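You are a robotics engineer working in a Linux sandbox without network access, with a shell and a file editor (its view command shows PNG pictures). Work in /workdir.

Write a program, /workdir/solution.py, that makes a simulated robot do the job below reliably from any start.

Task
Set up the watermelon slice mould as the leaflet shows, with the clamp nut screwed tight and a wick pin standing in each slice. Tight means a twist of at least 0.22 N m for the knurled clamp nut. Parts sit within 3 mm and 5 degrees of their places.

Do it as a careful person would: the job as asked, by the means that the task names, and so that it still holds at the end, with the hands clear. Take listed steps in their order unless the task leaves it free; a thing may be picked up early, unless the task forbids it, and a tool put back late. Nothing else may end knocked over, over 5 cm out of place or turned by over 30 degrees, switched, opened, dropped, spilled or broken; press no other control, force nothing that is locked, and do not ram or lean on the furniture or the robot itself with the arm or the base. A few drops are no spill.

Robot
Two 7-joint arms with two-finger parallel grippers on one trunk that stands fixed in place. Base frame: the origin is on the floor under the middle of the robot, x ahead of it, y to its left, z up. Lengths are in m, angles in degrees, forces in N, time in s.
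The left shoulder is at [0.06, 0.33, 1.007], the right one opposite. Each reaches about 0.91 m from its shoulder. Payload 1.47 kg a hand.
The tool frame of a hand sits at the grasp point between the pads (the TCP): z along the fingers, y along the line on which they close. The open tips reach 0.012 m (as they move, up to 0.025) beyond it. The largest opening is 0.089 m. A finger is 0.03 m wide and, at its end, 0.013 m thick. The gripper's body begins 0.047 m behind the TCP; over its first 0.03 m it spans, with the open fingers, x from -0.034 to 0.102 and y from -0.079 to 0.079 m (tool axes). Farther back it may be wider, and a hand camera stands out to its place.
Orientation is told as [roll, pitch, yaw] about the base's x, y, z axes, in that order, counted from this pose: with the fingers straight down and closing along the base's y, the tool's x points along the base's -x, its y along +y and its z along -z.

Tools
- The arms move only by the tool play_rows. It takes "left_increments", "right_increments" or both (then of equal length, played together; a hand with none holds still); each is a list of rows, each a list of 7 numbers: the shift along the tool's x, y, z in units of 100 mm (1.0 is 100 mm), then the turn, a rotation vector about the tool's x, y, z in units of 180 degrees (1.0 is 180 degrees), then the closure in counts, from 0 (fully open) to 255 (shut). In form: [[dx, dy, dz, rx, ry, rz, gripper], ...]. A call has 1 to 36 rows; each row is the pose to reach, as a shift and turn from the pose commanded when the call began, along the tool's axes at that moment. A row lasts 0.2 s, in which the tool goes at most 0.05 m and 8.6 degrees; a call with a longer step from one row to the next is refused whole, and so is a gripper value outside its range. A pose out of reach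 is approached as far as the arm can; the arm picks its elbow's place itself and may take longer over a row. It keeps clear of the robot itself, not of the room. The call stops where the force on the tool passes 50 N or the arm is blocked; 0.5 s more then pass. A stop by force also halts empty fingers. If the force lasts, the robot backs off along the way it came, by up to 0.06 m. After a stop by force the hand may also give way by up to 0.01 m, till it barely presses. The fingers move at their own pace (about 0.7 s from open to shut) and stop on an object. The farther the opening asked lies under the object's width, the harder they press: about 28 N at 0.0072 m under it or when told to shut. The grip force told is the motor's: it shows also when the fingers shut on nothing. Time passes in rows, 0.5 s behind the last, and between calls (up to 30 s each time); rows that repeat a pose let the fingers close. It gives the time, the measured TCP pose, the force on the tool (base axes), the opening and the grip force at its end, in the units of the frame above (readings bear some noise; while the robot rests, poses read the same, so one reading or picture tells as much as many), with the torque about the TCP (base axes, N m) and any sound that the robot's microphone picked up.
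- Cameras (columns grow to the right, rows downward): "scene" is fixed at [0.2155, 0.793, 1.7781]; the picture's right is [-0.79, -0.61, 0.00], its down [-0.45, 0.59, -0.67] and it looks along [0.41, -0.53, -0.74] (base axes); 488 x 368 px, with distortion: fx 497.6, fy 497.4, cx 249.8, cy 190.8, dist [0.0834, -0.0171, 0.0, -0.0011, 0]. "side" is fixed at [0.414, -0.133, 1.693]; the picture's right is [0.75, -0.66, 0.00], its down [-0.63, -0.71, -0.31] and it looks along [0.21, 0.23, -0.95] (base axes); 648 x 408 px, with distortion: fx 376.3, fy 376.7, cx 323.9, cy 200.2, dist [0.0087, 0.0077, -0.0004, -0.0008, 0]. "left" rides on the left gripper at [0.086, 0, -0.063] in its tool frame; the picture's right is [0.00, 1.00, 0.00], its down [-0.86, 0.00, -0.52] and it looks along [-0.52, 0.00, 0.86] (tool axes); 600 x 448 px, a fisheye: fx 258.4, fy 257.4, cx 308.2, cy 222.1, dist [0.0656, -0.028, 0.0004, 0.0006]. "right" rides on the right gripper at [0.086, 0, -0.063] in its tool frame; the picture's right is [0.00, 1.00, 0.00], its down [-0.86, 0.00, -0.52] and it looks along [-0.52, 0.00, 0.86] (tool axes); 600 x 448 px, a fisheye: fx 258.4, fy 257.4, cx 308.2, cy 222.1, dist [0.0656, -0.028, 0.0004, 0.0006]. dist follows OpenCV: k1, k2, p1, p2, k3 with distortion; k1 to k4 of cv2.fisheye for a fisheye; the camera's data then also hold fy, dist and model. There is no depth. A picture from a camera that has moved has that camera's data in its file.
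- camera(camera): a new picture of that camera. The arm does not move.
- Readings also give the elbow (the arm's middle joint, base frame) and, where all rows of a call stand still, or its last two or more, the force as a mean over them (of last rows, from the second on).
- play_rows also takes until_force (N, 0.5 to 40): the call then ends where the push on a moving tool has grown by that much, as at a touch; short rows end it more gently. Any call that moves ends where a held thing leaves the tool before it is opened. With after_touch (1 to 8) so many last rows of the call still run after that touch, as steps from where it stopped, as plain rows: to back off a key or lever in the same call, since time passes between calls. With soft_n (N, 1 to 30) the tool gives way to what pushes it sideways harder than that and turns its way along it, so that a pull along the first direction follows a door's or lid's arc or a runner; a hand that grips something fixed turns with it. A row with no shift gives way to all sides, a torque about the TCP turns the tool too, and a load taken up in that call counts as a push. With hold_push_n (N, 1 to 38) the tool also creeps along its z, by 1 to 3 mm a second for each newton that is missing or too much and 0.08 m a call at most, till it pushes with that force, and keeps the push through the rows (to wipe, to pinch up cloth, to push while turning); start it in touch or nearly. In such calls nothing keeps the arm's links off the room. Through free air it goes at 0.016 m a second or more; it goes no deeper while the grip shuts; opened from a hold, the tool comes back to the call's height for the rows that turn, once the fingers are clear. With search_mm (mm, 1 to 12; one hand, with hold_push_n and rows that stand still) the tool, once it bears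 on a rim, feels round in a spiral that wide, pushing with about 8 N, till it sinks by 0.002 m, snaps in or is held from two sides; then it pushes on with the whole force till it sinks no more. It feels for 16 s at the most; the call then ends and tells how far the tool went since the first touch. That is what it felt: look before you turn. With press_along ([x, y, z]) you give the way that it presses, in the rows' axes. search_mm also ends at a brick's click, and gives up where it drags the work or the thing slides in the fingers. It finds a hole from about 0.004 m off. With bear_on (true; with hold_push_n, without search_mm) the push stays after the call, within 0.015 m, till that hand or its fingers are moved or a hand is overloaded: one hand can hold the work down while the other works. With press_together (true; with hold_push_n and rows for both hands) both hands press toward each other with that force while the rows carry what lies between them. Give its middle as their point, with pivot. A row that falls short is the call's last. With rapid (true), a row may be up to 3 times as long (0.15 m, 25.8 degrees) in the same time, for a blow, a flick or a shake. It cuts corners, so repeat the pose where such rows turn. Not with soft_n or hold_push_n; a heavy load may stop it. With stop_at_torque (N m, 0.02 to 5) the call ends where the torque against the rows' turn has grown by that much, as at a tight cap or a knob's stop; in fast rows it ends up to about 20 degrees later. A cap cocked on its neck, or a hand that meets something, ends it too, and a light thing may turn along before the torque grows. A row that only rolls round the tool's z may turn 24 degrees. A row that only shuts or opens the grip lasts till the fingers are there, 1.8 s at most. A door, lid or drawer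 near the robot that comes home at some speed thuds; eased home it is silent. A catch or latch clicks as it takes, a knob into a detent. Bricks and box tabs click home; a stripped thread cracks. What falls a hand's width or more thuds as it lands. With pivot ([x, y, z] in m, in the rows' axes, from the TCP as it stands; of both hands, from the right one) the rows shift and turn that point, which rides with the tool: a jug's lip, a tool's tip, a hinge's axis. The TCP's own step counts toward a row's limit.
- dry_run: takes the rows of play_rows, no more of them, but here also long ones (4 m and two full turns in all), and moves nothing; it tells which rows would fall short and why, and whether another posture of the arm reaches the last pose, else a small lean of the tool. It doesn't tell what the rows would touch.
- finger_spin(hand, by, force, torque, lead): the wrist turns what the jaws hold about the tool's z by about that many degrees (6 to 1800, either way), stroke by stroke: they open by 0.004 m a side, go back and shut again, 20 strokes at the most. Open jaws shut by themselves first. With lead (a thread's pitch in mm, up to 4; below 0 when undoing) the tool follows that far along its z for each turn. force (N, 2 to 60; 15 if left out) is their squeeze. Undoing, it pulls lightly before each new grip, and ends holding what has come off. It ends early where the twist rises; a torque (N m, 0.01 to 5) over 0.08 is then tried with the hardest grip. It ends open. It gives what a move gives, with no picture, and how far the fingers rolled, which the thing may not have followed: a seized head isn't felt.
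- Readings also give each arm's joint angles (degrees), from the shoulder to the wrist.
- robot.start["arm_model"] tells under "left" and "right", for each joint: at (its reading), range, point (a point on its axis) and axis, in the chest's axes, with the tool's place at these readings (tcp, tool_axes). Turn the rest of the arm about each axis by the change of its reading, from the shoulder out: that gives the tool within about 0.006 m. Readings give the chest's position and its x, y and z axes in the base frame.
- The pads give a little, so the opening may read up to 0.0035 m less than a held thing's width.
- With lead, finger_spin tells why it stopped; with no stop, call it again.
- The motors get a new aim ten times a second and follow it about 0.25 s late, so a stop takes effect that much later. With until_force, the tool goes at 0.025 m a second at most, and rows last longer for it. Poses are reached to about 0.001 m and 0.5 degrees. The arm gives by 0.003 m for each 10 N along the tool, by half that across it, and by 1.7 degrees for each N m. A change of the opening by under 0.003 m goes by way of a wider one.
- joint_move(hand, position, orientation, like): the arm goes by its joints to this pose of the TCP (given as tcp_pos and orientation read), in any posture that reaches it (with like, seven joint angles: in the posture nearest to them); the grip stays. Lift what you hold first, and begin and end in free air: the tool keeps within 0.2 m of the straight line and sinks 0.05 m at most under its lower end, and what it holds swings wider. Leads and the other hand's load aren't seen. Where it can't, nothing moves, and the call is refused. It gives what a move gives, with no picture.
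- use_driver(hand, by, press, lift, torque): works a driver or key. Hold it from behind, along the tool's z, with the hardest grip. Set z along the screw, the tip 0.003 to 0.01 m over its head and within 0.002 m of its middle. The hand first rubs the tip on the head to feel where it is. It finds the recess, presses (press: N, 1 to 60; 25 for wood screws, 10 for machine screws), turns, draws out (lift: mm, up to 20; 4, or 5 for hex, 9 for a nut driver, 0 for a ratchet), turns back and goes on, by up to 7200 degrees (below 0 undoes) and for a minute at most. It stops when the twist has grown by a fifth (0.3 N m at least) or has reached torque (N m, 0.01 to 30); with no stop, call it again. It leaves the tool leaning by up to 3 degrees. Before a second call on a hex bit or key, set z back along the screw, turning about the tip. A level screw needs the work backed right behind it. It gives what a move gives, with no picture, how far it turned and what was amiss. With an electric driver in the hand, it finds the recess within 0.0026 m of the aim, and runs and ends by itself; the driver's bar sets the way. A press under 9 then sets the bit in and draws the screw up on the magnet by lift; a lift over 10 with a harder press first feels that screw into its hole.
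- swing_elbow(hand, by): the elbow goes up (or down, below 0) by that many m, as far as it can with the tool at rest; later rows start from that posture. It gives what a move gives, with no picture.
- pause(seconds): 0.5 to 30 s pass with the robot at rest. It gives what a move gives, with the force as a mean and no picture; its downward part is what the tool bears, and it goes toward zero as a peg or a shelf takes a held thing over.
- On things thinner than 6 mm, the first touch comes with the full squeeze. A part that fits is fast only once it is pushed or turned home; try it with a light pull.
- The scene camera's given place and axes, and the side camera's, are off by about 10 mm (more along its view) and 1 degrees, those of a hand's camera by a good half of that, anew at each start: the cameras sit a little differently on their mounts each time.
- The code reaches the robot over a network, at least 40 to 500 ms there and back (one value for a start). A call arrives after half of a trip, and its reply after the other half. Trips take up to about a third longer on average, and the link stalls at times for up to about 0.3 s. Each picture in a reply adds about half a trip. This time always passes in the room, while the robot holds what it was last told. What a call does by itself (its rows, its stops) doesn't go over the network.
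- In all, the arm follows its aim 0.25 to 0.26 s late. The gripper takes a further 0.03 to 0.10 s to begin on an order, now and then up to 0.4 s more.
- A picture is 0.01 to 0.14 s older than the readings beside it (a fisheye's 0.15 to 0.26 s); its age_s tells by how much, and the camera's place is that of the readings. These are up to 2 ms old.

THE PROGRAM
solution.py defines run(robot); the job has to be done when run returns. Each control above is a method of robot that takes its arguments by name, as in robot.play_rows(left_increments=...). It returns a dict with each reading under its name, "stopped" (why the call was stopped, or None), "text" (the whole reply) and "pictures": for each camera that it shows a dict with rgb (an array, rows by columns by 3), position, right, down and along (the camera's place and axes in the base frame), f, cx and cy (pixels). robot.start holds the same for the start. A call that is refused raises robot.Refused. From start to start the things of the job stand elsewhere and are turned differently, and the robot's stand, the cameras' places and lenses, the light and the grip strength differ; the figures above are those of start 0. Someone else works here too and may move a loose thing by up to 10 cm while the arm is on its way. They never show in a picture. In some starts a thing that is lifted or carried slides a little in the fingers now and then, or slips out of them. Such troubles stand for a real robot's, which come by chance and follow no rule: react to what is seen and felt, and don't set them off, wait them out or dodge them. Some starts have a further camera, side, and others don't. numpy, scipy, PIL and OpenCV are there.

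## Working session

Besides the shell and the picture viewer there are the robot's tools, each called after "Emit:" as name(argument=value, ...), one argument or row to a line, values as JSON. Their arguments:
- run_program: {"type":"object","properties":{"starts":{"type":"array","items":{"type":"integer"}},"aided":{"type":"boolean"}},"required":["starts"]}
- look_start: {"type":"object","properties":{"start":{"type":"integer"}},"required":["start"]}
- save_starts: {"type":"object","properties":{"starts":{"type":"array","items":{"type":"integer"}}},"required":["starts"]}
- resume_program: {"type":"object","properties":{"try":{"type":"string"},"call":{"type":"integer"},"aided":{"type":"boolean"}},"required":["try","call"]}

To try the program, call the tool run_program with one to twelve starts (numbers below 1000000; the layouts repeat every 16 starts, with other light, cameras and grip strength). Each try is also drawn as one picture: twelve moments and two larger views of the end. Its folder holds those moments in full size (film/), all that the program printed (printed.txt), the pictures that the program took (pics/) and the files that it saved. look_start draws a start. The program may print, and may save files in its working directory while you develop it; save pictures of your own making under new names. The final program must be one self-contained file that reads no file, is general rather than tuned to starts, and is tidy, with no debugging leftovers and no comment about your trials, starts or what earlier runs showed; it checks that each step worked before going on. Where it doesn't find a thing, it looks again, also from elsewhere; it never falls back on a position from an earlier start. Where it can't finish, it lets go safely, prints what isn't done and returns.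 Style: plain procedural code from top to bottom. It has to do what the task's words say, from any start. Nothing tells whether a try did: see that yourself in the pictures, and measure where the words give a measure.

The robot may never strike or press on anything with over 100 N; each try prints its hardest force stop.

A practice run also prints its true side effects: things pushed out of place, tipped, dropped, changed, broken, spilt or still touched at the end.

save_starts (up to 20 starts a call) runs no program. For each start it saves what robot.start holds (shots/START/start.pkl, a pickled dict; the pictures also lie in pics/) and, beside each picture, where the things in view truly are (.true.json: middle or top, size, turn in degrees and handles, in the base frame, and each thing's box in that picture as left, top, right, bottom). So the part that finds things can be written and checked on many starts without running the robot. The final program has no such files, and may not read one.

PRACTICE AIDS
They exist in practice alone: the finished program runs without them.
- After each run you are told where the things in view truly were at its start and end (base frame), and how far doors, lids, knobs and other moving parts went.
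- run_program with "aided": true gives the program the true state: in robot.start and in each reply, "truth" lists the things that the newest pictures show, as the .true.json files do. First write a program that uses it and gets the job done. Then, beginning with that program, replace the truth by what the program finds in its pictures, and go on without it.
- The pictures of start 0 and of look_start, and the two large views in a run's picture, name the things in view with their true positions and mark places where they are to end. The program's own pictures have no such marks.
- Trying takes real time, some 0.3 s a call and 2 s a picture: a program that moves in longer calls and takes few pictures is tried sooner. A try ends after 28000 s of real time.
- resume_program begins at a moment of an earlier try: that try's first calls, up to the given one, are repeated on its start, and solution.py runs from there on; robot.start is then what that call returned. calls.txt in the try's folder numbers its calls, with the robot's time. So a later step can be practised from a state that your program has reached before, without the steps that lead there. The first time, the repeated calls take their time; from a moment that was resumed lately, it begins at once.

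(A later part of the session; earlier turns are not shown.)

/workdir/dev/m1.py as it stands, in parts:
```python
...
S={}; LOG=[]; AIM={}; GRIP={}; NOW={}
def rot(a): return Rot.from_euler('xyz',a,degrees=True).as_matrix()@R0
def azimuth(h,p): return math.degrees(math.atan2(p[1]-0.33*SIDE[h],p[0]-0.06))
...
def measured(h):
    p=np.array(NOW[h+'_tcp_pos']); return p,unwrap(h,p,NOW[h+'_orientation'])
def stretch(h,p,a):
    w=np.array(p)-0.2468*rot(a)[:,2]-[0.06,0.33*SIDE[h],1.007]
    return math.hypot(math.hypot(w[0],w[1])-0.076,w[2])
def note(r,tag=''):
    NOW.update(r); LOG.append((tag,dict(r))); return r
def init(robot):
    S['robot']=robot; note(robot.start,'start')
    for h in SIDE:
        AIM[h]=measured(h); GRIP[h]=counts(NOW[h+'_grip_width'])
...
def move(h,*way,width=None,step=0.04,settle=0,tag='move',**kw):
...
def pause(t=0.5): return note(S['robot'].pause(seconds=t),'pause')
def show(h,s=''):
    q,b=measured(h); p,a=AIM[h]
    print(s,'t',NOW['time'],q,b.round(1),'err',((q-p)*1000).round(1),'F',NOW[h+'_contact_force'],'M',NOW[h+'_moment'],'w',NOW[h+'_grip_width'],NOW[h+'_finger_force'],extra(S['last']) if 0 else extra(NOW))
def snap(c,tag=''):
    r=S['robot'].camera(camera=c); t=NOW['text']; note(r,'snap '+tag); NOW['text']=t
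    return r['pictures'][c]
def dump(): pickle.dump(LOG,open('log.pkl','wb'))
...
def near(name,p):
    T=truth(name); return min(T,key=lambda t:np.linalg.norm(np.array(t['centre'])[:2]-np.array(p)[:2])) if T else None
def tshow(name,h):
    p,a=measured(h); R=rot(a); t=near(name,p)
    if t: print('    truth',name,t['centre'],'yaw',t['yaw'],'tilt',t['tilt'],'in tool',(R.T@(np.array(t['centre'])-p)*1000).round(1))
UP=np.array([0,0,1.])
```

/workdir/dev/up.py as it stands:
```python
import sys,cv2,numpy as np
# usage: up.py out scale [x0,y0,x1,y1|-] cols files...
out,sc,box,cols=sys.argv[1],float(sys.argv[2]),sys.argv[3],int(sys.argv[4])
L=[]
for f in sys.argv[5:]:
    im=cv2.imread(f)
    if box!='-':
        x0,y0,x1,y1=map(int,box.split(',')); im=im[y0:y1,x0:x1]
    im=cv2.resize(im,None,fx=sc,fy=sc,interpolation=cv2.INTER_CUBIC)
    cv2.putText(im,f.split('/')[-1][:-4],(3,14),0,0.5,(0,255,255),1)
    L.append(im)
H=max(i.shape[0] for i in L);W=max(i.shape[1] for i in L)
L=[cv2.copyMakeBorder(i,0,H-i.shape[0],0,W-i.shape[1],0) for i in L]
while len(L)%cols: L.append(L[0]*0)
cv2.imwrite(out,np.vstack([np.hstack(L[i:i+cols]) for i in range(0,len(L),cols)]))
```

```bash
cd /workdir; head -24 runs/010_start0/printed.txt; F=($(ls runs/010_start0/pics/*right.png)); echo ${#F[@]}; python3 dev/up.py v/a.png 1 - 3 ${F[@]: -5} $(ls runs/010_start0/pics/*left.png | tail -1); tail -2 runs/010_start0/calls.txt
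```

```text
at div t 107.4 [0.7043 0.3132 0.7854] [  0.   10.  180.1] err [-0.7  0.2 -0.6] F [-0.7, 0.7, 0.5] M [0.04, 0.0, 0.01] w 0.0199 0.0 []
shut t 108.7 [0.7043 0.3132 0.7856] [  0.   10.  180.1] err [-0.7  0.2 -0.4] F [-0.8, -0.1, -0.8] M [-0.01, 0.05, 0.02] w 0.0025 24.7 []
    truth divider [0.705, 0.313, 0.763] yaw 0.0 tilt 0 in tool [-3.2  0.2 22.4]
hover t 111.9 [0.6473 0.1011 0.8375] [ -0.1   9.8 150.3] err [ 0.1 -0.8  0.5] F [-0.3, -0.4, 0.5] M [-0.01, 0.0, 0.0] w 0.0025 24.4 []
    truth divider [0.648, 0.101, 0.814] yaw -30.0 tilt 0 in tool [-3.4 -0.2 23.3]
down t 115.7 [0.6471 0.1014 0.8008] [ -0.1   9.8 150.3] err [0. 0. 0.] F [0.6, 0.2, 1.0] M [0.0, 0.07, -0.01] w 0.0025 24.9 ["stopped in row 13 (left hand): the force on the tool changed by as much as was asked; the commanded pose now lies on the row's line, as far along as the tool got"]
    truth divider [0.648, 0.101, 0.778] yaw -30.0 tilt 0 in tool [-2.9 -0.1 22.6]
open t 117.0 [0.6471 0.1014 0.8007] [ -0.1   9.8 150.3] err [ 0.   0.  -0.1] F [-0.2, 0.7, 0.3] M [-0.03, 0.01, -0.03] w 0.0119 0.1 []
    truth divider [0.648, 0.101, 0.778] yaw -30.0 tilt 0 in tool [-2.9 -0.1 22.5]
    truth divider [0.648, 0.101, 0.778] yaw -30.0 tilt 0 in tool [-13.    0.4  81.5]
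at div t 123.8 [0.7053 0.3483 0.7843] [  0.2   9.9 179.6] err [ 0.3 -0.7 -1.7] F [0.6, -0.3, -0.1] M [0.01, 0.05, 0.03] w 0.0202 0.0 []
shut t 125.3 [0.7059 0.3487 0.7846] [  0.1   9.8 179.6] err [ 0.9 -0.3 -1.4] F [0.2, 0.3, 0.7] M [0.0, 0.02, 0.0] w 0.0022 24.9 []
    truth divider [0.705, 0.349, 0.763] yaw 0.0 tilt 0 in tool [-4.6 -0.3 21.1]
hover t 129.0 [0.6479 0.0607 0.8374] [  0.1   9.8 209.8] err [-1.3  1.3  0.4] F [-0.8, 0.4, -0.4] M [0.01, -0.02, 0.04] w 0.0022 24.7 []
    truth divider [0.647, 0.06, 0.815] yaw 30.0 tilt 0 in tool [-4.9  0.1 21.9]
down t 132.6 [0.6493 0.0594 0.7997] [  0.2   9.7 209.7] err [0.1 0.1 1.7] F [0.1, 0.4, 2.5] M [-0.01, 0.13, -0.03] w 0.0022 25.0 []
    truth divider [0.649, 0.059, 0.778] yaw 30.0 tilt 0 in tool [-4.1  0.1 21.3]
open t 133.9 [0.6489 0.06   0.7975] [  0.2   9.7 209.7] err [-0.3  0.6 -0.5] F [0.6, 0.8, 0.0] M [0.0, -0.03, -0.02] w 0.0119 0.1 []
    truth divider [0.649, 0.059, 0.778] yaw 30.0 tilt 0 in tool [-3.7  0.9 19.2]
    truth divider [0.649, 0.059, 0.778] yaw 30.0 tilt 0 in tool [-14.3   1.2  78.9]
at div t 141.1 [0.7046 0.3861 0.7852] [  0.    9.9 180. ] err [-0.4  1.1 -0.8] F [-0.8, 0.5, -0.9] M [0.02, 0.01, -0.02] w 0.0204 0.0 []
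shut t 142.4 [0.7048 0.3858 0.7855] [  0.    9.9 180. ] err [-0.2  0.8 -0.5] F [-0.3, -0.6, -0.2] M [-0.01, 0.02, 0.01] w 0.0023 24.4 []
    truth divider [0.705, 0.386, 0.763] yaw 0.0 tilt 0 in tool [-3.7 -0.2 22.2]
hover t 146.7 [0.686  0.0381 0.8366] [-0.1 10.2 89.8] err [-0.3  0.6 -0.4] F [0.5, 0.8, -0.3] M [0.01, -0.01, 0.0] w 0.0023 24.7 []
5
103 172.9 s play_rows
104 173.2 s camera
```

View /workdir/v/a.png

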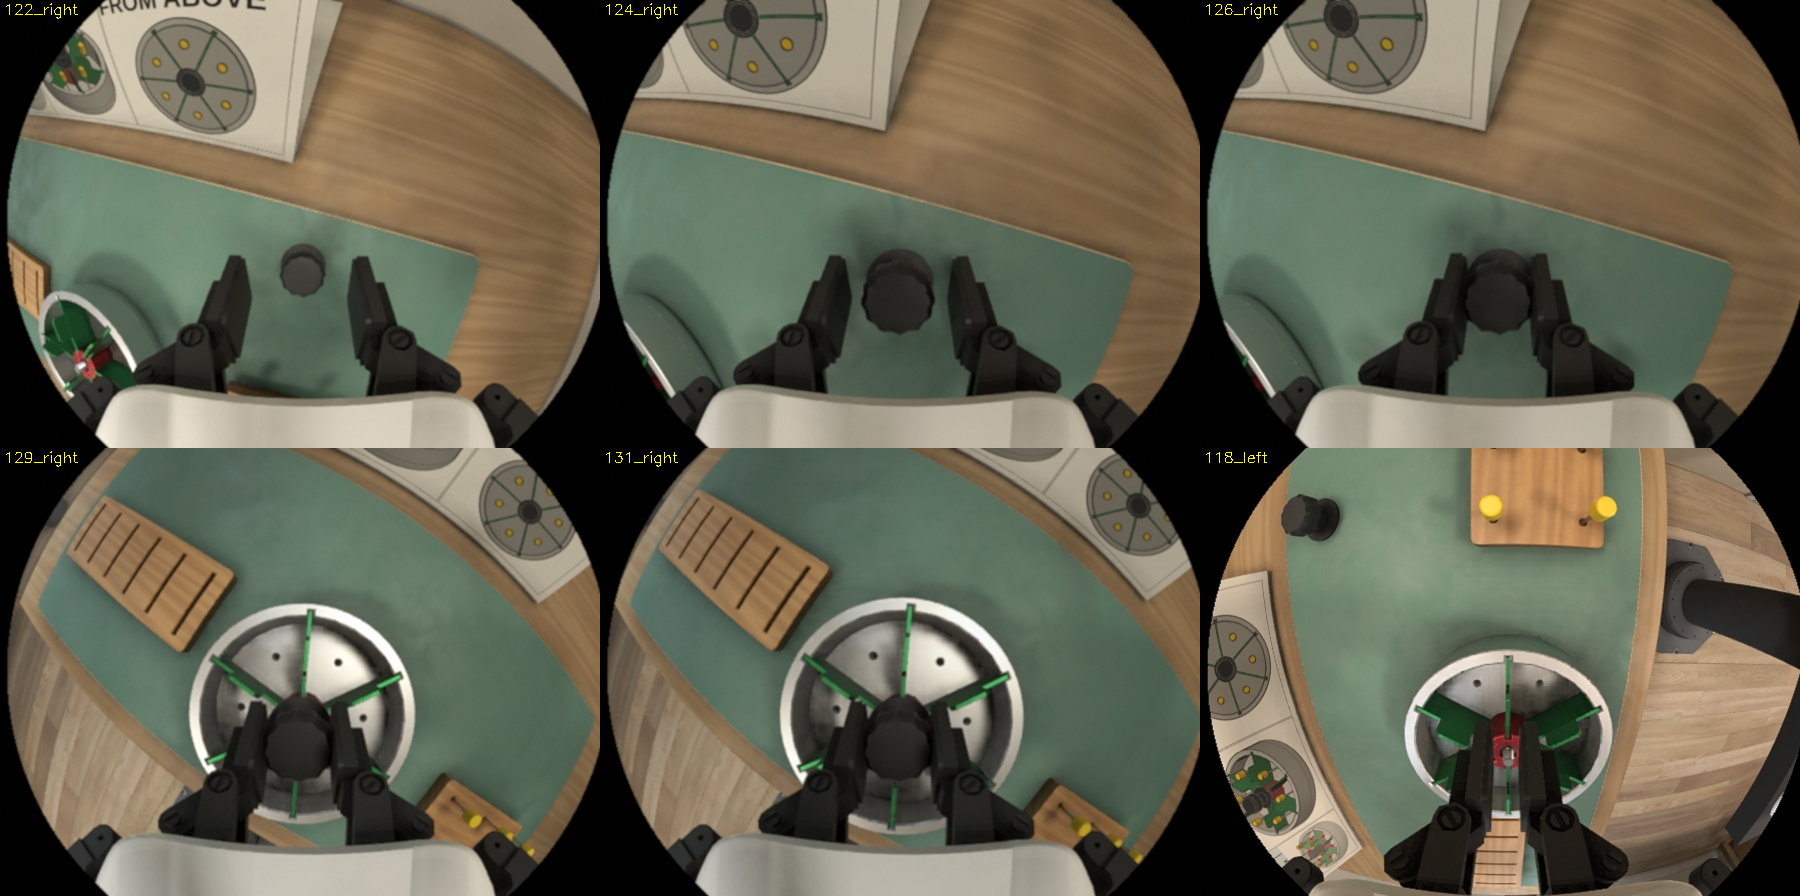

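```bash
cd /workdir; cat > dev/e8.py <<'EOF'
def run(robot):
    init(robot)
    try: job()
    finally: dump()
def job():
    pan=np.array([0.685,0.08,0.754]); h='right'; GRIP[h]=255.
    move(h,width=0.045); show(h,'open'); tshow('nut',h)
    pause(1); tshow('nut',h)
    move(h,(AIM[h][0]+[0,0,0.06],None),([0.55,-0.2,0.95],[0,0,180]))
    h='left'; p=np.array([pan[0],pan[1],0.831])
    move(h,(p+[0,0,0.06],[0,0,160]),width=0.046,settle=2); snap(h,'nut'); tshow('nut',h)
    move(h,(p+[0,0,0.003],None),settle=2,step=0.02); show(h,'at'); tshow('nut',h)
    for i in range(4):
        r=note(S['robot'].finger_spin(hand=h,by=360,force=15,torque=0.35,lead=1.5),'spin'); AIM[h]=measured(h); show(h,'spin'); tshow('nut',h); print(NOW['left_joint angles'])
    snap(h,'nut')
EOF
cat dev/m1.py dev/e8.py > solution.py
```

```text
(no output)
```

Emit:
resume_program(
  try="010_start0",
  call=104,
  aided=true,
)

```text
start 0: the program ran to its end; ended at 299 s after 11 calls; force stops 0; side effects: none; picture: runs/011_start0/film.png
truly, at the start (base frame, m): grooved mould core middle [0.609, 0.356, 0.755], turned 53.0 degrees; mould divider middle [0.705, 0.385, 0.763], turned 0.0 degrees; mould divider middle [0.705, 0.349, 0.763], turned 0.0 degrees; mould divider middle [0.705, 0.313, 0.763], turned 0.0 degrees; mould divider middle [0.705, 0.277, 0.763], turned 0.0 degrees; mould divider middle [0.705, 0.241, 0.763], turned 0.0 degrees; mould divider middle [0.705, 0.205, 0.763], turned 0.0 degrees; wick pin middle [0.634, -0.081, 0.769], turned 0.0 degrees; wick pin middle [0.636, -0.136, 0.769], turned 0.0 degrees; wick pin middle [0.635, -0.189, 0.769], turned 0.0 degrees; wick pin middle [0.695, -0.079, 0.769], turned 0.0 degrees; wick pin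 middle [0.695, -0.134, 0.769], turned 0.0 degrees; wick pin middle [0.694, -0.19, 0.769], turned 0.0 degrees; knurled clamp nut middle [0.842, -0.103, 0.758], turned 138.0 degrees
truly, at the end (base frame, m): grooved mould core middle [0.685, 0.081, 0.77], turned 30.0 degrees; mould divider middle [0.685, 0.039, 0.778], turned -90.0 degrees; mould divider middle [0.648, 0.059, 0.778], turned 30.0 degrees; mould divider middle [0.648, 0.101, 0.778], turned -30.0 degrees; mould divider middle [0.685, 0.123, 0.778], turned 90.0 degrees; mould divider middle [0.722, 0.102, 0.778], turned 30.0 degrees; mould divider middle [0.722, 0.059, 0.778], turned -30.0 degrees; wick pin middle [0.634, -0.081, 0.769], turned 0.0 degrees; wick pin middle [0.636, -0.136, 0.769], turned 0.0 degrees; wick pin middle [0.636, -0.189, 0.769], turned 0.0 degrees; wick pin middle [0.694, -0.079, 0.769], turned 0.0 degrees; wick pin middle [0.695, -0.134, 0.769], turned 0.0 degrees; wick pin middle [0.694, -0.19, 0.769], turned 0.0 degrees; knurled clamp nut middle [0.685, 0.08, 0.807], turned 157.0 degrees; slice mould pan middle [0.685, 0.08, 0.768], turned -90.0 degrees; mould board middle [0.735, 0.08, 0.743], turned -90.0 degrees
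open t 172.9 [0.6806 0.0772 0.8315] [  0.   30.1 215. ] err [0. 0. 0.] F [0.1, -0.9, -0.1] M [0.0, 0.03, -0.01] w 0.0455 0.1 []
    truth nut [0.685, 0.08, 0.812] yaw 158.0 tilt 0 in tool [-5.3  0.2 19.5]
    truth nut [0.685, 0.08, 0.812] yaw 158.0 tilt 0 in tool [-5.3  0.2 19.5]
    truth nut [0.685, 0.08, 0.812] yaw 158.0 tilt 0 in tool [-0.4 -1.  80.3]
at t 183.9 [0.6842 0.0797 0.8345] [  0.    0.2 159.9] err [-0.8 -0.3  0.5] F [0.0, -0.2, 0.5] M [0.05, -0.01, 0.01] w 0.0459 0.0 []
    truth nut [0.685, 0.08, 0.812] yaw 158.0 tilt 0 in tool [ 0.6 -0.6 22.5]
spin t 203.6 [0.6847 0.0803 0.8335] [  0.1   0.3 -20.3] err [0. 0. 0.] F [0.5, -0.4, -0.1] M [0.01, -0.02, 0.01] w 0.0473 0.1 ['fingers rolled: 360.0', 'strokes: 3']
    truth nut [0.685, 0.08, 0.811] yaw 158.0 tilt 0 in tool [-0.5 -0.2 22.5]
[-1.2, 56.4, 40.9, 64.8, -35.3, 70.8, -162.5]
spin t 231.8 [0.6842 0.0804 0.8326] [  0.4   0.2 -20.4] err [0. 0. 0.] F [-0.4, 0.0, -0.6] M [0.02, 0.01, 0.0] w 0.0473 0.1 ['fingers rolled: 360.0', 'strokes: 3']
    truth nut [0.685, 0.08, 0.81] yaw 157.0 tilt 0 in tool [-1.  -0.3 22.6]
[0.6, 54.9, 37.0, 65.7, -32.2, 69.2, -163.7]
spin t 269.3 [0.685  0.0806 0.8317] [ -0.6  -0.6 159.7] err [0. 0. 0.] F [0.4, 0.0, 0.0] M [0.01, -0.02, 0.02] w 0.0473 0.1 ['fingers rolled: 360.0', 'strokes: 4']
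    truth nut [0.685, 0.08, 0.809] yaw 158.0 tilt 0 in tool [ 0.4  0.8 22.7]
[19.6, 49.7, 3.9, 65.9, -3.9, 65.2, 3.5]
spin t 298.1 [0.6848 0.0802 0.8308] [ -1.   -1.  159.3] err [0. 0. 0.] F [0.3, -0.8, 0.4] M [-0.01, 0.0, 0.01] w 0.0473 0.0 ['fingers rolled: 360.0', 'strokes: 4']
    truth nut [0.685, 0.08, 0.807] yaw 157.0 tilt 0 in tool [ 0.7  0.5 23.8]
[20.3, 50.1, 3.0, 65.1, -3.5, 65.9, 3.0]
```

```bash
cd /workdir; cat > dev/e9.py <<'EOF'
def run(robot):
    init(robot)
    try: job()
    finally: dump()
def job():
    pan=np.array([0.685,0.08,0.754]); h='left'
    for i in range(2):
        r=note(S['robot'].finger_spin(hand=h,by=1200 if i==0 else 90,force=15,torque=0.35,lead=1.25),'spin'); AIM[h]=measured(h); show(h,'spin'); tshow('nut',h); print(NOW['left_joint angles'],r['stopped'],[k for k in r if not k.startswith(('left','right'))])
    snap(h,'nut')
    # measure the twist with the force sensor
    pause(1); show(h,'rest')
    move(h,width=0.0); pause(1); show(h,'shut')
    p,a=AIM[h]
    for k in range(1,5):
        move(h,(p,a+[0,0,-0.4*k]),settle=3); show(h,'twist'); tshow('nut',h)
    move(h,(p,a),settle=2); move(h,width=0.046)
    move(h,(p+[0,0,0.07],None),([0.58,0.35,0.95],[0,0,180]))
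    h='right'
    for k,(x,y,th,psi) in enumerate([(0.01,-0.16,300,120),(0.01,-0.215,0,180)]):
        snap('scene'); t=near('pin',pan+[x,y,0]); print(t)
        c=np.array(t['centre']); top=np.array([c[0],c[1],0.799]); a=[0,15,200]
        off=-0.012*rot(a)[:,2]-0.006*UP
        move(h,(top+off+[0,0,0.06],a),width=0.028,settle=2); snap(h,'pin pre')
        move(h,(top+off,a),settle=2,step=0.02); show(h,'at pin'); snap(h,'pin at')
        move(h,width=0.0); show(h,'shut'); snap(h,'pin shut'); tshow('pin',h)
        a2=[0,15,psi]; off2=-0.012*rot(a2)[:,2]-0.006*UP
        t=pan+[0.048*math.cos(math.radians(th)),0.048*math.sin(math.radians(th)),0.06]
        move(h,(top+off+[0,0,0.085],a),(t+off2+[0,0,0.07],a2),(t+off2+[0,0,0.008],a2),settle=3); show(h,'hover'); snap(h,'pin hover'); tshow('pin',h)
        move(h,(t+off2-[0,0,0.018],None),step=0.002,until_force=3); show(h,'down'); snap(h,'pin down'); tshow('pin',h)
        move(h,width=0.019); show(h,'open'); tshow('pin',h)
        move(h,(AIM[h][0]+[0,0,0.06],None),settle=1); snap(h,'pin left'); tshow('pin',h)
EOF
cat dev/m1.py dev/e9.py > solution.py; tail -2 runs/011_start0/calls.txt
```

```text
114 298.1 s finger_spin
115 298.6 s camera
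```

Emit:
resume_program(
  try="011_start0",
  call=115,
  aided=true,
)

```text
start 0: the program ran to its end; ended at 425 s after 41 calls; force stops 0; side effects: none; picture: runs/012_start0/film.png
truly, at the start (base frame, m): grooved mould core middle [0.609, 0.356, 0.755], turned 53.0 degrees; mould divider middle [0.705, 0.385, 0.763], turned 0.0 degrees; mould divider middle [0.705, 0.349, 0.763], turned 0.0 degrees; mould divider middle [0.705, 0.313, 0.763], turned 0.0 degrees; mould divider middle [0.705, 0.277, 0.763], turned 0.0 degrees; mould divider middle [0.705, 0.241, 0.763], turned 0.0 degrees; mould divider middle [0.705, 0.205, 0.763], turned 0.0 degrees; wick pin middle [0.634, -0.081, 0.769], turned 0.0 degrees; wick pin middle [0.636, -0.136, 0.769], turned 0.0 degrees; wick pin middle [0.635, -0.189, 0.769], turned 0.0 degrees; wick pin middle [0.695, -0.079, 0.769], turned 0.0 degrees; wick pin middle [0.695, -0.134, 0.769], turned 0.0 degrees; wick pin middle [0.694, -0.19, 0.769], turned 0.0 degrees; knurled clamp nut middle [0.842, -0.103, 0.758], turned 138.0 degrees
truly, at the end (base frame, m): grooved mould core middle [0.685, 0.081, 0.77], turned 30.0 degrees; mould divider middle [0.685, 0.039, 0.778], turned -90.0 degrees; mould divider middle [0.648, 0.059, 0.778], turned 30.0 degrees; mould divider middle [0.648, 0.101, 0.778], turned -30.0 degrees; mould divider middle [0.685, 0.123, 0.778], turned 90.0 degrees; mould divider middle [0.722, 0.102, 0.778], turned 30.0 degrees; mould divider middle [0.722, 0.06, 0.778], turned -30.0 degrees; wick pin middle [0.634, -0.081, 0.769], turned 0.0 degrees; wick pin middle [0.636, -0.136, 0.769], turned 0.0 degrees; wick pin middle [0.636, -0.189, 0.769], turned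 0.0 degrees; wick pin middle [0.701, 0.041, 0.769], turned 64.0 degrees; wick pin middle [0.729, 0.077, 0.771], turned 69.0 degrees; wick pin middle [0.694, -0.19, 0.769], turned 0.0 degrees; knurled clamp nut middle [0.685, 0.08, 0.805], turned 163.0 degrees; slice mould pan middle [0.685, 0.08, 0.768], turned -90.0 degrees; mould board middle [0.735, 0.08, 0.743], turned -90.0 degrees
94, -0.08, 0.769] yaw 2.0 tilt 2 in tool [-5.3  0.7 35.2]
hover t 392.5 [0.7021 0.0166 0.8895] [  0.2  14.8 136. ] err [0. 0. 0.] F [0.0, 0.1, 0.6] M [0.01, 0.02, 0.0] w 0.0116 27.7 ['right hand out of reach, approached as far as the arm can: row 12 (row 12: the arm is stretched; short by 0.012 m and 8.0 degrees)']
    truth pin [0.705, 0.013, 0.854] yaw -62.0 tilt 3 in tool [-4.6  0.5 35.5]
down t 398.7 [0.7034 0.0275 0.848 ] [  0.   14.8 136.1] err [0. 0. 0.] F [0.0, 0.0, -0.5] M [-0.02, 0.0, -0.04] w 0.0116 27.9 ['right hand out of reach, approached as far as the arm can: row 23 (row 23: the arm is stretched; short by 0.003 m and 0.0 degrees)']
    truth pin [0.707, 0.024, 0.812] yaw -62.0 tilt 3 in tool [-4.3  0.  36.1]
open t 400.6 [0.7034 0.0273 0.8476] [  0.1  14.8 136.1] err [ 0.  -0.2 -0.4] F [0.2, -0.4, 0.9] M [0.0, 0.02, -0.03] w 0.0193 0.1 []
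    truth pin [0.701, 0.041, 0.769] yaw 64.0 tilt 62 in tool [-30.9  -8.3  73.1]
    truth pin [0.701, 0.041, 0.769] yaw 64.0 tilt 62 in tool [-35.2  -8.9  90.6]
{'name': 'wick pin', 'centre': [0.695, -0.134, 0.769], 'size': [0.012, 0.012, 0.06], 'yaw': 0.0, 'tilt': 3, 'foot_top_z': [0.739, 0.799]}
at pin t 410.1 [ 0.6929 -0.136   0.8049] [ -0.2  14.9 200. ] err [ 0.8 -0.9  0.3] F [-0.2, 1.1, -0.6] M [-0.01, 0.01, -0.01] w 0.0286 0.1 []
shut t 412.1 [ 0.6929 -0.1359  0.805 ] [ -0.2  14.9 200. ] err [ 0.8 -0.8  0.4] F [1.3, -0.6, -0.4] M [-0.03, 0.05, -0.01] w 0.0118 28.0 []
    truth pin [0.695, -0.135, 0.769] yaw 0.0 tilt 1 in tool [-7.1 -0.  35.4]
hover t 415.6 [0.7247 0.0579 0.8901] [  0.   14.9 181.9] err [0. 0. 0.] F [0.2, 0.0, 0.2] M [-0.01, -0.01, 0.0] w 0.0118 27.9 ['right hand out of reach, approached as far as the arm can: row 9 (row 9: the arm is stretched; short by 0.022 m and 2.0 degrees)']
    truth pin [0.728, 0.058, 0.854] yaw -18.0 tilt 1 in tool [-6.1  0.  35.7]
down t 421.3 [0.726  0.0662 0.8522] [ -0.1  15.  181.9] err [0. 0. 0.] F [-0.4, -0.5, 0.3] M [-0.04, -0.02, 0.03] w 0.0118 27.8 ['right hand out of reach, approached as far as the arm can: row 21 (row 21: the arm is stretched; short by 0.003 m and 0.0 degrees)']
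    truth pin [0.729, 0.067, 0.816] yaw -18.0 tilt 1 in tool [-6.4 -0.6 35.8]
open t 423.1 [0.7259 0.0663 0.852 ] [ -0.1  15.  181.9] err [-0.1  0.1 -0.2] F [-1.2, -0.7, 0.2] M [-0.02, -0.02, -0.04] w 0.019 0.1 []
    truth pin [0.726, 0.075, 0.78] yaw 32.0 tilt 54 in tool [-18.3  -8.6  69.7]
    truth pin [0.729, 0.077, 0.771] yaw 69.0 tilt 57 in tool [-21.7 -11.4  99.3]
```

```bash
cd /workdir; head -26 runs/012_start0/printed.txt; F=($(ls runs/012_start0/pics/*right.png)); echo ${#F[@]}; python3 dev/up.py v/a.png 1 - 3 ${F[@]: -12:6} ${F[@]: -3}; tail -2 runs/012_start0/calls.txt
```

```text
spin t 348.1 [0.6838 0.0792 0.8293] [ 0.4  0.2 49.3] err [0. 0. 0.] F [-0.9, -0.7, -0.3] M [-0.01, 0.02, -0.01] w 0.047 0.0 ['fingers rolled: 661.0', 'strokes: 6', 'stopped: the twist at the wrist rose to the torque asked for']
    truth nut [0.685, 0.08, 0.805] yaw 166.0 tilt 0 in tool [-1.5 -0.6 24.3]
[8.7, 51.6, 22.1, 66.0, -18.7, 66.2, -100.0] the twist at the wrist rose to the torque asked for ['stopped', 'text', 'time', 'chest position', 'chest axes', 'fingers rolled', 'strokes', 'truth', 'pictures']
spin t 360.1 [0.6837 0.0793 0.8293] [ 0.3  0.2 47.1] err [0. 0. 0.] F [-0.7, 0.7, 0.5] M [0.04, 0.0, 0.01] w 0.047 0.0 ['fingers rolled: 1.0', 'strokes: 2', 'stopped: the twist at the wrist rose to the torque asked for']
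    truth nut [0.685, 0.08, 0.805] yaw 163.0 tilt 0 in tool [-1.5 -0.6 24.3]
[8.4, 51.5, 22.5, 66.5, -19.0, 65.8, -101.9] the twist at the wrist rose to the torque asked for ['stopped', 'text', 'time', 'chest position', 'chest axes', 'fingers rolled', 'strokes', 'truth', 'pictures']
rest t 362.6 [0.6837 0.0794 0.8293] [ 0.3  0.2 47.1] err [0.  0.1 0. ] F [-0.3, 1.3, 0.6] M [0.01, -0.01, 0.06] w 0.047 0.2 []
shut t 366.1 [0.6837 0.0793 0.8294] [ 0.2  0.2 47.1] err [0.  0.  0.1] F [0.6, 0.3, 0.8] M [0.02, 0.23, 0.03] w 0.0314 27.8 []
twist t 367.7 [0.6837 0.0793 0.8294] [ 0.2  0.1 47. ] err [0.  0.  0.1] F [0.0, -0.3, -0.6] M [0.01, 0.11, 0.27] w 0.0314 28.1 []
    truth nut [0.685, 0.08, 0.805] yaw 163.0 tilt 0 in tool [-1.4 -0.6 24.4]
twist t 369.4 [0.6837 0.0793 0.8294] [ 0.2  0.1 46.9] err [0.  0.  0.1] F [-1.2, -0.3, 0.0] M [0.02, 0.22, 0.23] w 0.0314 27.9 []
    truth nut [0.685, 0.08, 0.805] yaw 163.0 tilt 0 in tool [-1.4 -0.6 24.4]
twist t 371.1 [0.6837 0.0794 0.8294] [ 0.2  0.1 46.4] err [0.  0.1 0.1] F [-0.7, 0.3, 0.2] M [-0.01, -0.11, 0.25] w 0.0314 27.8 []
    truth nut [0.685, 0.08, 0.805] yaw 163.0 tilt 0 in tool [-1.4 -0.6 24.4]
twist t 372.9 [0.6837 0.0794 0.8294] [ 0.2  0.  46.2] err [0.  0.1 0.1] F [0.7, -0.3, 0.6] M [0.05, 0.16, 0.23] w 0.0314 28.7 []
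    truth nut [0.685, 0.08, 0.805] yaw 163.0 tilt 0 in tool [-1.3 -0.6 24.4]
{'name': 'wick pin', 'centre': [0.694, -0.079, 0.769], 'size': [0.012, 0.012, 0.06], 'yaw': 0.0, 'tilt': 3, 'foot_top_z': [0.739, 0.799]}
at pin t 386.7 [ 0.6898 -0.0801  0.8041] [  0.   14.5 199.9] err [-1.3 -0.  -0.5] F [-0.9, 0.0, -0.1] M [0.01, 0.0, 0.0] w 0.0279 0.1 []
shut t 388.5 [ 0.6902 -0.0806  0.8044] [  0.1  14.6 199.9] err [-0.9 -0.5 -0.2] F [-0.7, -1.4, -0.3] M [-0.04, -0.02, 0.02] w 0.0116 27.4 []
    truth pin [0.694, -0.08, 0.769] yaw 2.0 tilt 2 in tool [-5.3  0.7 35.2]
hover t 392.5 [0.7021 0.0166 0.8895] [  0.2  14.8 136. ] err [0. 0. 0.] F [0.0, 0.1, 0.6] M [0.01, 0.02, 0.0] w 0.0116 27.7 ['right hand out of reach, approached as far as the arm can: row 12 (row 12: the arm is stretched; short by 0.012 m and 8.0 degrees)']
    truth pin [0.705, 0.013, 0.854] yaw -62.0 tilt 3 in tool [-4.6  0.5 35.5]
down t 398.7 [0.7034 0.0275 0.848 ] [  0.   14.8 136.1] err [0. 0. 0.] F [0.0, 0.0, -0.5] M [-0.02, 0.0, -0.04] w 0.0116 27.9 ['right hand out of reach, approached as far as the arm can: row 23 (row 23: the arm is stretched; short by 0.003 m and 0.0 degrees)']
    truth pin [0.707, 0.024, 0.812] yaw -62.0 tilt 3 in tool [-4.3  0.  36.1]
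open t 400.6 [0.7034 0.0273 0.8476] [  0.1  14.8 136.1] err [ 0.  -0.2 -0.4] F [0.2, -0.4, 0.9] M [0.0, 0.02, -0.03] w 0.0193 0.1 []
    truth pin [0.701, 0.041, 0.769] yaw 64.0 tilt 62 in tool [-30.9  -8.3  73.1]
12
155 424.4 s play_rows
156 424.8 s camera
```

View /workdir/v/a.png

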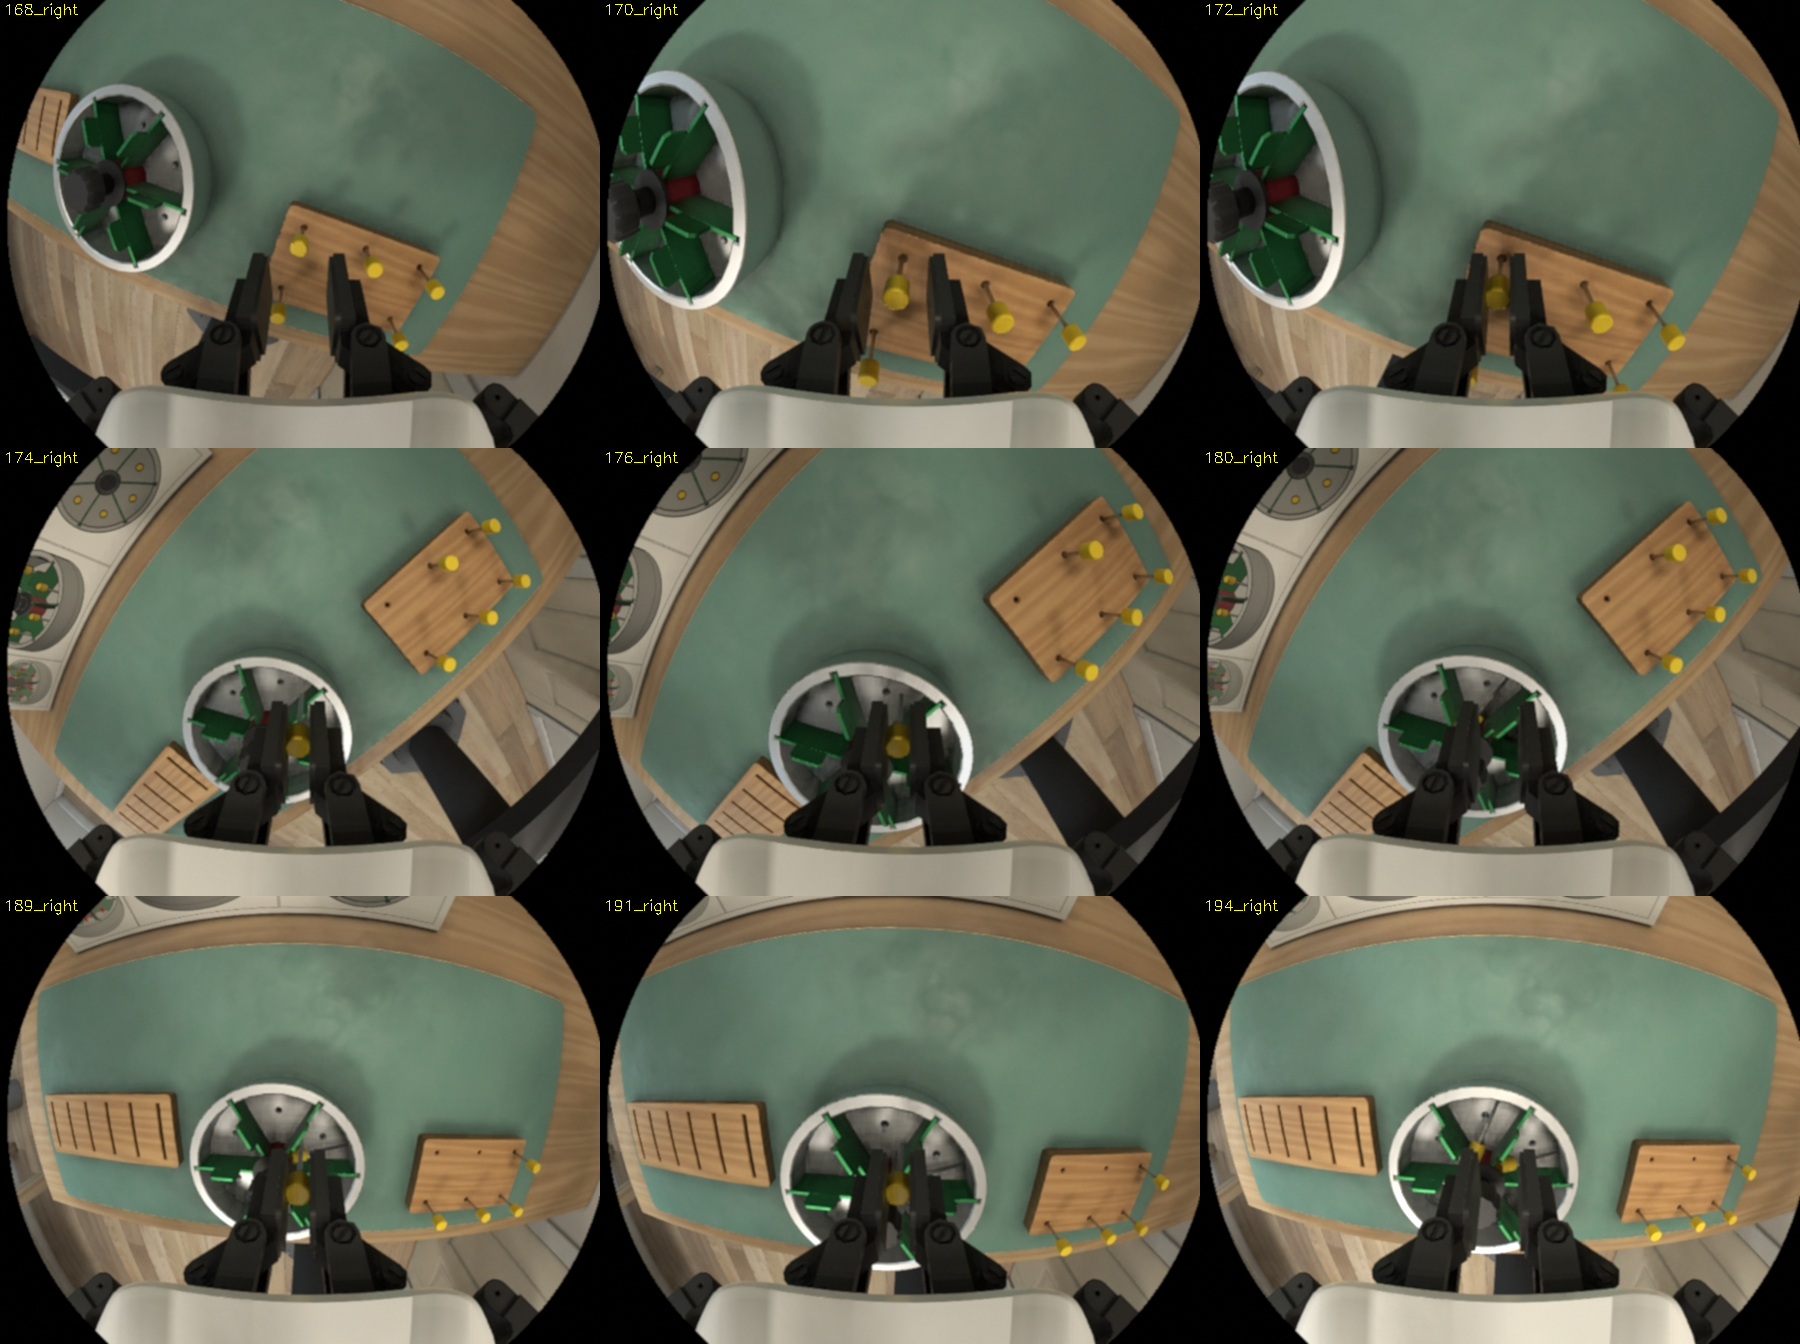

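```bash
cd /workdir; cat > dev/p1.py <<'EOF'
# ---- planner
def box(x,y,z,step):
    g=np.stack(np.meshgrid(*[np.linspace(a,b,max(2,round((b-a)/step)+1)) for a,b in (x,y,z)],indexing='ij'),-1)
    keep=np.ones(g.shape[:3],bool); keep[1:-1,1:-1,1:-1]=False
    return g[keep]
def hand_points(w):
    half=np.vstack([box((-.015,.015),(0,.007),(-.012,.025),.005),box((-.008,.008),(.007,.013),(-.012,.025),.005),
        box((-.018,.018),(0,.02),(-.025,-.013),.009),box((-.02,.02),(0,.038),(-.047,-.025),.012)])+[0,w/2,0]
    return np.vstack([half,half*[1,-1,1],box((-.036,.06),(-.079,.079),(-.077,-.047),.02),box((.06,.115),(-.03,.03),(-.1,-.047),.02),
        box((-.07,.05),(-.05,.05),(-.25,-.09),.04)])
def flat(yaw): return np.array([math.cos(math.radians(yaw)),math.sin(math.radians(yaw)),0])
def onboard(x,y,z=0): return PAN['at']+x*flat(PAN['yaw'])+y*flat(PAN['yaw']+90)+z*UP
def polar(r,angle,z=0): return PAN['at']+r*flat(PAN['yaw']+angle)+z*UP
def fixtures():
    W=[(polar(.0745,a),polar(.0745,a+20),.004,.047) for a in range(0,360,20)]
    W+=[(polar(0,0),polar(0,0),.007,.058)]
    W+=[(onboard(x,.117),onboard(x,.313),.013,.018) for x in (-.01,.01,.03,.05)]
    W+=[(onboard(x,-.28),onboard(x,-.15),.013,.014) for x in (-.055,-.032,-.008,.015)]
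    W+=[(onboard(.238+.012*k,-.4),onboard(.238+.012*k,.4),.008,.01+.021*k) for k in range(12)]
    return [(a,b,r,PAN['at'][2]+z) for a,b,r,z in W]
def clearance(P,walls,floor):
    a=np.array([w[0][:2] for w in walls]); d=np.array([w[1][:2] for w in walls])-a
    r=np.array([w[2] for w in walls]); top=np.array([w[3] for w in walls])
    v=P[:,None,:2]-a; t=np.clip((v*d).sum(-1)/((d*d).sum(-1)+1e-12),0,1)
    gap=np.linalg.norm(v-t[...,None]*d,axis=-1)-r
    return min(np.maximum(gap,P[:,None,2]-top).min(),P[:,2].min()-floor)
def nearby(walls,p,far=0.2):
    return [w for w in walls if clearance(np.array([[p[0],p[1],-9]]),[w[:3]+(9,)],-99)<far]
def reachable(h,p,a,limit=0.638):
    return 0.33<stretch(h,p,a)<limit and 30<(a[2]-azimuth(h,p))%360<330
def best_yaw(h,point,yaws,tilt,grip,width,walls,floor,rise):
    P=hand_points(width); best=(9e9,None,None)
    for yaw in yaws:
        a=np.array([0,tilt,yaw],float); R=rot(a); p=point-R@grip
        if not (reachable(h,p,a) and reachable(h,p+rise*UP,a)): continue
        c=clearance(p+P@R.T,walls,floor)
        if c<0.0015: continue
        cost=max(0,0.008-c)*2000+abs((yaw-azimuth(h,p))%360-180)/30+max(0,stretch(h,p+rise*UP,a)-0.615)*200
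        if cost<best[0]: best=(cost,yaw,c)
    return best
def plan(src,src_yaws,dst,dst_yaws,depth,w_in,w_out,walls,floor,rise,hands=('left','right'),shifts=(0,-.006,.006)):
    best=None; ws=nearby(walls,src); wd=nearby(walls,dst)
    for h in hands:
        for tilt in (10,17,24,31,38,45,3):
            for gx in shifts:
                base=abs(tilt-10)/5+abs(gx)*300
                if best and base>best['cost']: continue
                grip=np.array([gx,0,depth])
                c1,y1,k1=best_yaw(h,src,src_yaws,tilt,grip,w_in,ws,floor,rise[0])
                if y1 is None: continue
                c2,y2,k2=best_yaw(h,dst,dst_yaws,tilt,grip,w_out,wd,PAN['at'][2],rise[1])
                if y2 is None: continue
                if not best or base+c1+c2<best['cost']: best=dict(cost=base+c1+c2,hand=h,tilt=tilt,grip=grip,pick=y1,place=y2,clear=(round(k1,4),round(k2,4)))
    return best
PAN={}
def divider_walls(foot,yaw):
    d=flat(yaw); return [(foot-.03*d,foot+.03*d,.001,foot[2]+.032),(foot-.012*d,foot+.012*d,.001,foot[2]+.048)]
def post(foot,r,height): return [(foot,foot,r,foot[2]+height)]
EOF
cat > dev/t1.py <<'EOF'
import time
exec(open('dev/m1.py').read()); exec(open('dev/p1.py').read())
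LAY={0:((0.685,0.08),(0.609,0.356),(0.842,-0.103)),1:((0.635,0.03),(0.64,0.418),(0.539,-0.13)),2:((0.685,-0.02),(0.673,0.364),(0.853,0.194)),3:((0.635,0.08),(0.551,0.327),(0.808,0.281)),4:((0.635,0.08),(0.722,0.264),(0.836,0.206)),5:((0.635,0.03),(0.798,0.27),(0.561,0.151)),6:((0.635,0.03),(0.799,0.214),(0.733,0.254)),7:((0.635,0.08),(0.582,0.354),(0.731,-0.192)),8:((0.635,0.08),(0.721,0.256),(0.777,-0.167)),9:((0.635,0.08),(0.556,0.34),(0.70,-0.223)),10:((0.635,-0.07),(0.753,-0.024),(0.54,-0.319)),11:((0.735,0.08),(0.677,0.305),(0.859,0.178)),12:((0.635,0.08),(0.778,-0.062),(0.535,-0.186)),13:((0.635,0.13),(0.578,0.256),(0.784,-0.084)),14:((0.635,0.13),(0.725,0.426),(0.695,-0.138)),15:((0.685,0.13),(0.807,-0.064),(0.686,-0.192))}
def f(p): return None if p is None else '%s t%d gx%d %d>%d %s c%.0f'%(p['hand'][0],p['tilt'],p['grip'][0]*1000,p['pick'],p['place'],[int(c*1000) for c in p['clear']],p['cost'])
for k in (0,1,3,4,10,11,12,14,15):
    pan,core,nut=LAY[k]; PAN.update(at=np.array([*pan,0.739]),yaw=0.); t0=time.time()
    core=np.array([*core,0.739]); nut=np.array([*nut,0.739])
    rack=[onboard(.02,.125+.036*i) for i in range(6)]; pins=[onboard(x,y) for y in(-.16,-.215,-.27) for x in(.01,-.05)]
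    W=lambda L,g: sum([g(p) for p in L],[])
    F=fixtures(); wp=W(pins,lambda p:post(p,.007,.06)); wr=W(rack,lambda p:divider_walls(p,0))
    print(k,'core',f(plan(core+.023*UP,range(10,370,60),polar(0,0,.038),range(0,360,60),.015,.052,.044,F+wp+wr+post(nut,.019,.038),.739,(.08,.06))))
    done=post(polar(0,0,.015),.017,.032); out=[]
    for i,th in enumerate((330,30,90,270,150,210)):
        out.append(f(plan(rack[i]+.034*UP,(0,180),polar(.0425,th,.049),(th,th+180),.015,.02,.01,F+wp+W(rack[i+1:],lambda p:divider_walls(p,0))+post(nut,.019,.038)+done,.739,(.07,.055),shifts=(0,))))
        done+=divider_walls(polar(.0425,th,.015),th)
    print('   div',out)
    print('   nut',f(plan(nut+.029*UP,range(0,360,15),polar(0,0,.083),range(0,360,15),.016,.05,.042,F+wp+done,.739,(.08,.03))),'vertical',round(stretch('left',polar(0,0,.102),[0,0,180]),4))
    done+=post(polar(0,0,.047),.016,.038); out=[]
    for i,th in enumerate((60,120,0,180,300,240)):
        out.append(f(plan(pins[i]+.054*UP,range(0,360,15),polar(.048,th,.057),range(0,360,15),.019,.028,.017,F+W(pins[i+1:],lambda p:post(p,.007,.06))+done,.739,(.08,.075))))
        done+=post(polar(.048,th,.001),.007,.06)
    print('   pin',out,round(time.time()-t0,1))
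EOF
python3 dev/t1.py
```

```text
0 core l t10 gx0 190>180 [10, 15] c1
   div ['l t10 gx0 180>510 [3, 9] c10', 'l t3 gx0 180>210 [5, 10] c10', 'l t3 gx0 180>90 [5, 10] c9', 'l t3 gx0 180>450 [5, 10] c9', 'l t3 gx0 180>150 [5, 10] c7', 'l t3 gx0 180>210 [5, 10] c9']
   nut r t38 gx0 195>210 [11, 7] c6 vertical 0.6026
   pin ['l t17 gx-6 150>240 [17, 2] c17', 'l t10 gx0 150>90 [20, 1] c16', 'l t24 gx-6 150>180 [17, 2] c18', 'r t10 gx0 195>210 [19, 1] c13', 'r t38 gx0 195>270 [16, 1] c21', 'r t10 gx0 195>270 [31, 1] c16'] 14.1
1 core l t10 gx0 190>180 [10, 15] c1
   div ['l t3 gx0 180>510 [5, 10] c8', 'l t3 gx0 180>210 [5, 10] c9', 'l t3 gx0 180>90 [5, 10] c9', 'l t3 gx0 180>450 [5, 10] c9', 'l t3 gx0 180>150 [5, 10] c7', 'l t3 gx0 180>210 [5, 10] c9']
   nut r t10 gx0 195>210 [8, 8] c0 vertical 0.5782
   pin ['r t10 gx-6 195>240 [20, 3] c14', 'r t3 gx0 195>210 [19, 2] c14', 'r t10 gx-6 195>180 [20, 3] c14', 'r t10 gx0 195>210 [19, 1] c13', 'r t3 gx0 195>210 [31, 2] c14', 'r t3 gx6 195>240 [32, 2] c15'] 17.2
3 core l t10 gx0 190>180 [10, 15] c1
   div ['l t3 gx0 180>510 [5, 10] c8', 'l t3 gx0 180>210 [5, 10] c9', 'l t3 gx0 180>90 [5, 10] c9', 'l t3 gx0 180>450 [5, 10] c9', 'l t3 gx0 180>150 [5, 10] c7', 'l t3 gx0 180>210 [5, 10] c9']
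   nut l t17 gx0 180>180 [16, 8] c2 vertical 0.5569
   pin ['l t10 gx-6 150>240 [17, 3] c15', 'l t3 gx6 135>120 [26, 2] c15', 'l t17 gx-6 135>180 [17, 2] c15', 'l t10 gx0 135>150 [22, 1] c13', 'r t10 gx0 195>270 [27, 1] c15', 'r t3 gx6 195>240 [32, 2] c14'] 18.5
4 core l t10 gx-6 190>180 [9, 15] c3
   div ['l t3 gx0 180>510 [5, 10] c8', 'l t3 gx0 180>210 [5, 10] c9', 'l t3 gx0 180>90 [5, 10] c9', 'l t3 gx0 180>450 [5, 10] c9', 'l t3 gx0 180>150 [5, 10] c7', 'l t3 gx0 180>210 [5, 10] c9']
   nut l t24 gx0 165>180 [12, 7] c4 vertical 0.5569
   pin ['l t10 gx-6 150>240 [17, 3] c15', 'l t3 gx6 135>120 [26, 2] c15', 'l t17 gx-6 135>180 [17, 2] c15', 'l t10 gx0 135>150 [22, 1] c13', 'r t10 gx0 195>270 [27, 1] c15', 'r t3 gx6 195>240 [32, 2] c14'] 18.3
10 core r t17 gx0 190>180 [9, 15] c3
   div ['r t10 gx0 180>510 [3, 9] c12', 'r t10 gx0 180>210 [3, 9] c12', 'l t3 gx0 180>90 [5, 10] c10', 'l t10 gx0 180>450 [3, 9] c14', 'l t3 gx0 180>150 [5, 10] c8', 'l t3 gx0 180>210 [5, 10] c10']
   nut r t10 gx0 180>210 [10, 8] c0 vertical 0.6297
   pin ['r t10 gx-6 195>240 [20, 3] c13', 'r t3 gx0 195>210 [19, 2] c14', 'r t10 gx-6 180>180 [21, 3] c13', 'r t10 gx0 180>210 [21, 1] c13', 'r t3 gx0 180>210 [33, 2] c14', 'r t3 gx6 180>240 [32, 2] c15'] 15.4
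11 core l t10 gx0 190>180 [10, 15] c1
   div ['l t17 gx0 180>510 [2, 8] c14', 'l t17 gx0 180>210 [2, 7] c19', 'l t3 gx0 180>90 [5, 10] c13', None, 'l t3 gx0 180>150 [5, 10] c7', 'l t3 gx0 180>210 [5, 10] c9']
   nut l t31 gx-6 165>150 [8, 11] c6 vertical 0.6489
   pin ['l t38 gx0 150>90 [11, 1] c24', 'l t31 gx6 150>120 [23, 2] c20', None, 'r t38 gx0 195>210 [15, 1] c19', None, 'r t31 gx6 195>240 [24, 2] c19'] 8.3
12 core r t17 gx0 190>240 [9, 15] c4
   div ['l t3 gx0 180>510 [5, 10] c8', 'l t3 gx0 180>210 [5, 10] c9', 'l t3 gx0 180>90 [5, 10] c9', 'l t3 gx0 180>450 [5, 10] c9', 'l t3 gx0 180>150 [5, 10] c7', 'l t3 gx0 180>210 [5, 10] c9']
   nut r t10 gx0 195>210 [10, 8] c0 vertical 0.5569
   pin ['l t10 gx-6 150>240 [17, 3] c15', 'l t3 gx6 135>120 [26, 2] c15', 'l t17 gx-6 135>180 [17, 2] c15', 'l t10 gx0 135>150 [22, 1] c13', 'r t10 gx0 195>270 [27, 1] c15', 'r t3 gx6 195>240 [32, 2] c14'] 17.4
14 core l t10 gx0 190>180 [8, 15] c1
   div ['l t3 gx0 180>510 [5, 10] c8', 'l t3 gx0 180>210 [5, 10] c9', 'l t3 gx0 180>90 [5, 10] c9', 'l t3 gx0 180>450 [5, 10] c9', 'l t3 gx0 180>150 [5, 10] c8', 'l t3 gx0 180>210 [5, 10] c9']
   nut r t10 gx0 180>225 [16, 8] c3 vertical 0.5389
   pin ['l t3 gx0 150>150 [21, 2] c14', 'l t3 gx6 150>120 [25, 2] c15', 'l t10 gx-6 150>180 [17, 3] c13', 'l t10 gx0 135>150 [22, 1] c14', 'l t17 gx-6 135>120 [21, 2] c15', 'r t3 gx6 195>240 [32, 2] c14'] 18.4
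15 core r t24 gx0 190>240 [7, 15] c5
   div ['l t3 gx0 180>510 [5, 10] c8', 'l t3 gx0 180>210 [5, 10] c9', 'l t3 gx0 180>90 [5, 10] c9', 'l t3 gx0 180>450 [5, 10] c9', 'l t3 gx0 180>150 [5, 10] c8', 'l t3 gx0 180>210 [5, 10] c9']
   nut r t24 gx0 240>240 [7, 7] c6 vertical 0.5858
   pin ['l t17 gx-6 150>240 [17, 2] c16', 'l t3 gx0 150>210 [21, 2] c15', 'l t17 gx-6 150>180 [17, 2] c16', 'l t10 gx0 150>150 [20, 1] c14', 'l t24 gx-6 150>120 [21, 2] c19', 'l t17 gx-6 135>60 [31, 2] c17'] 13.7
```

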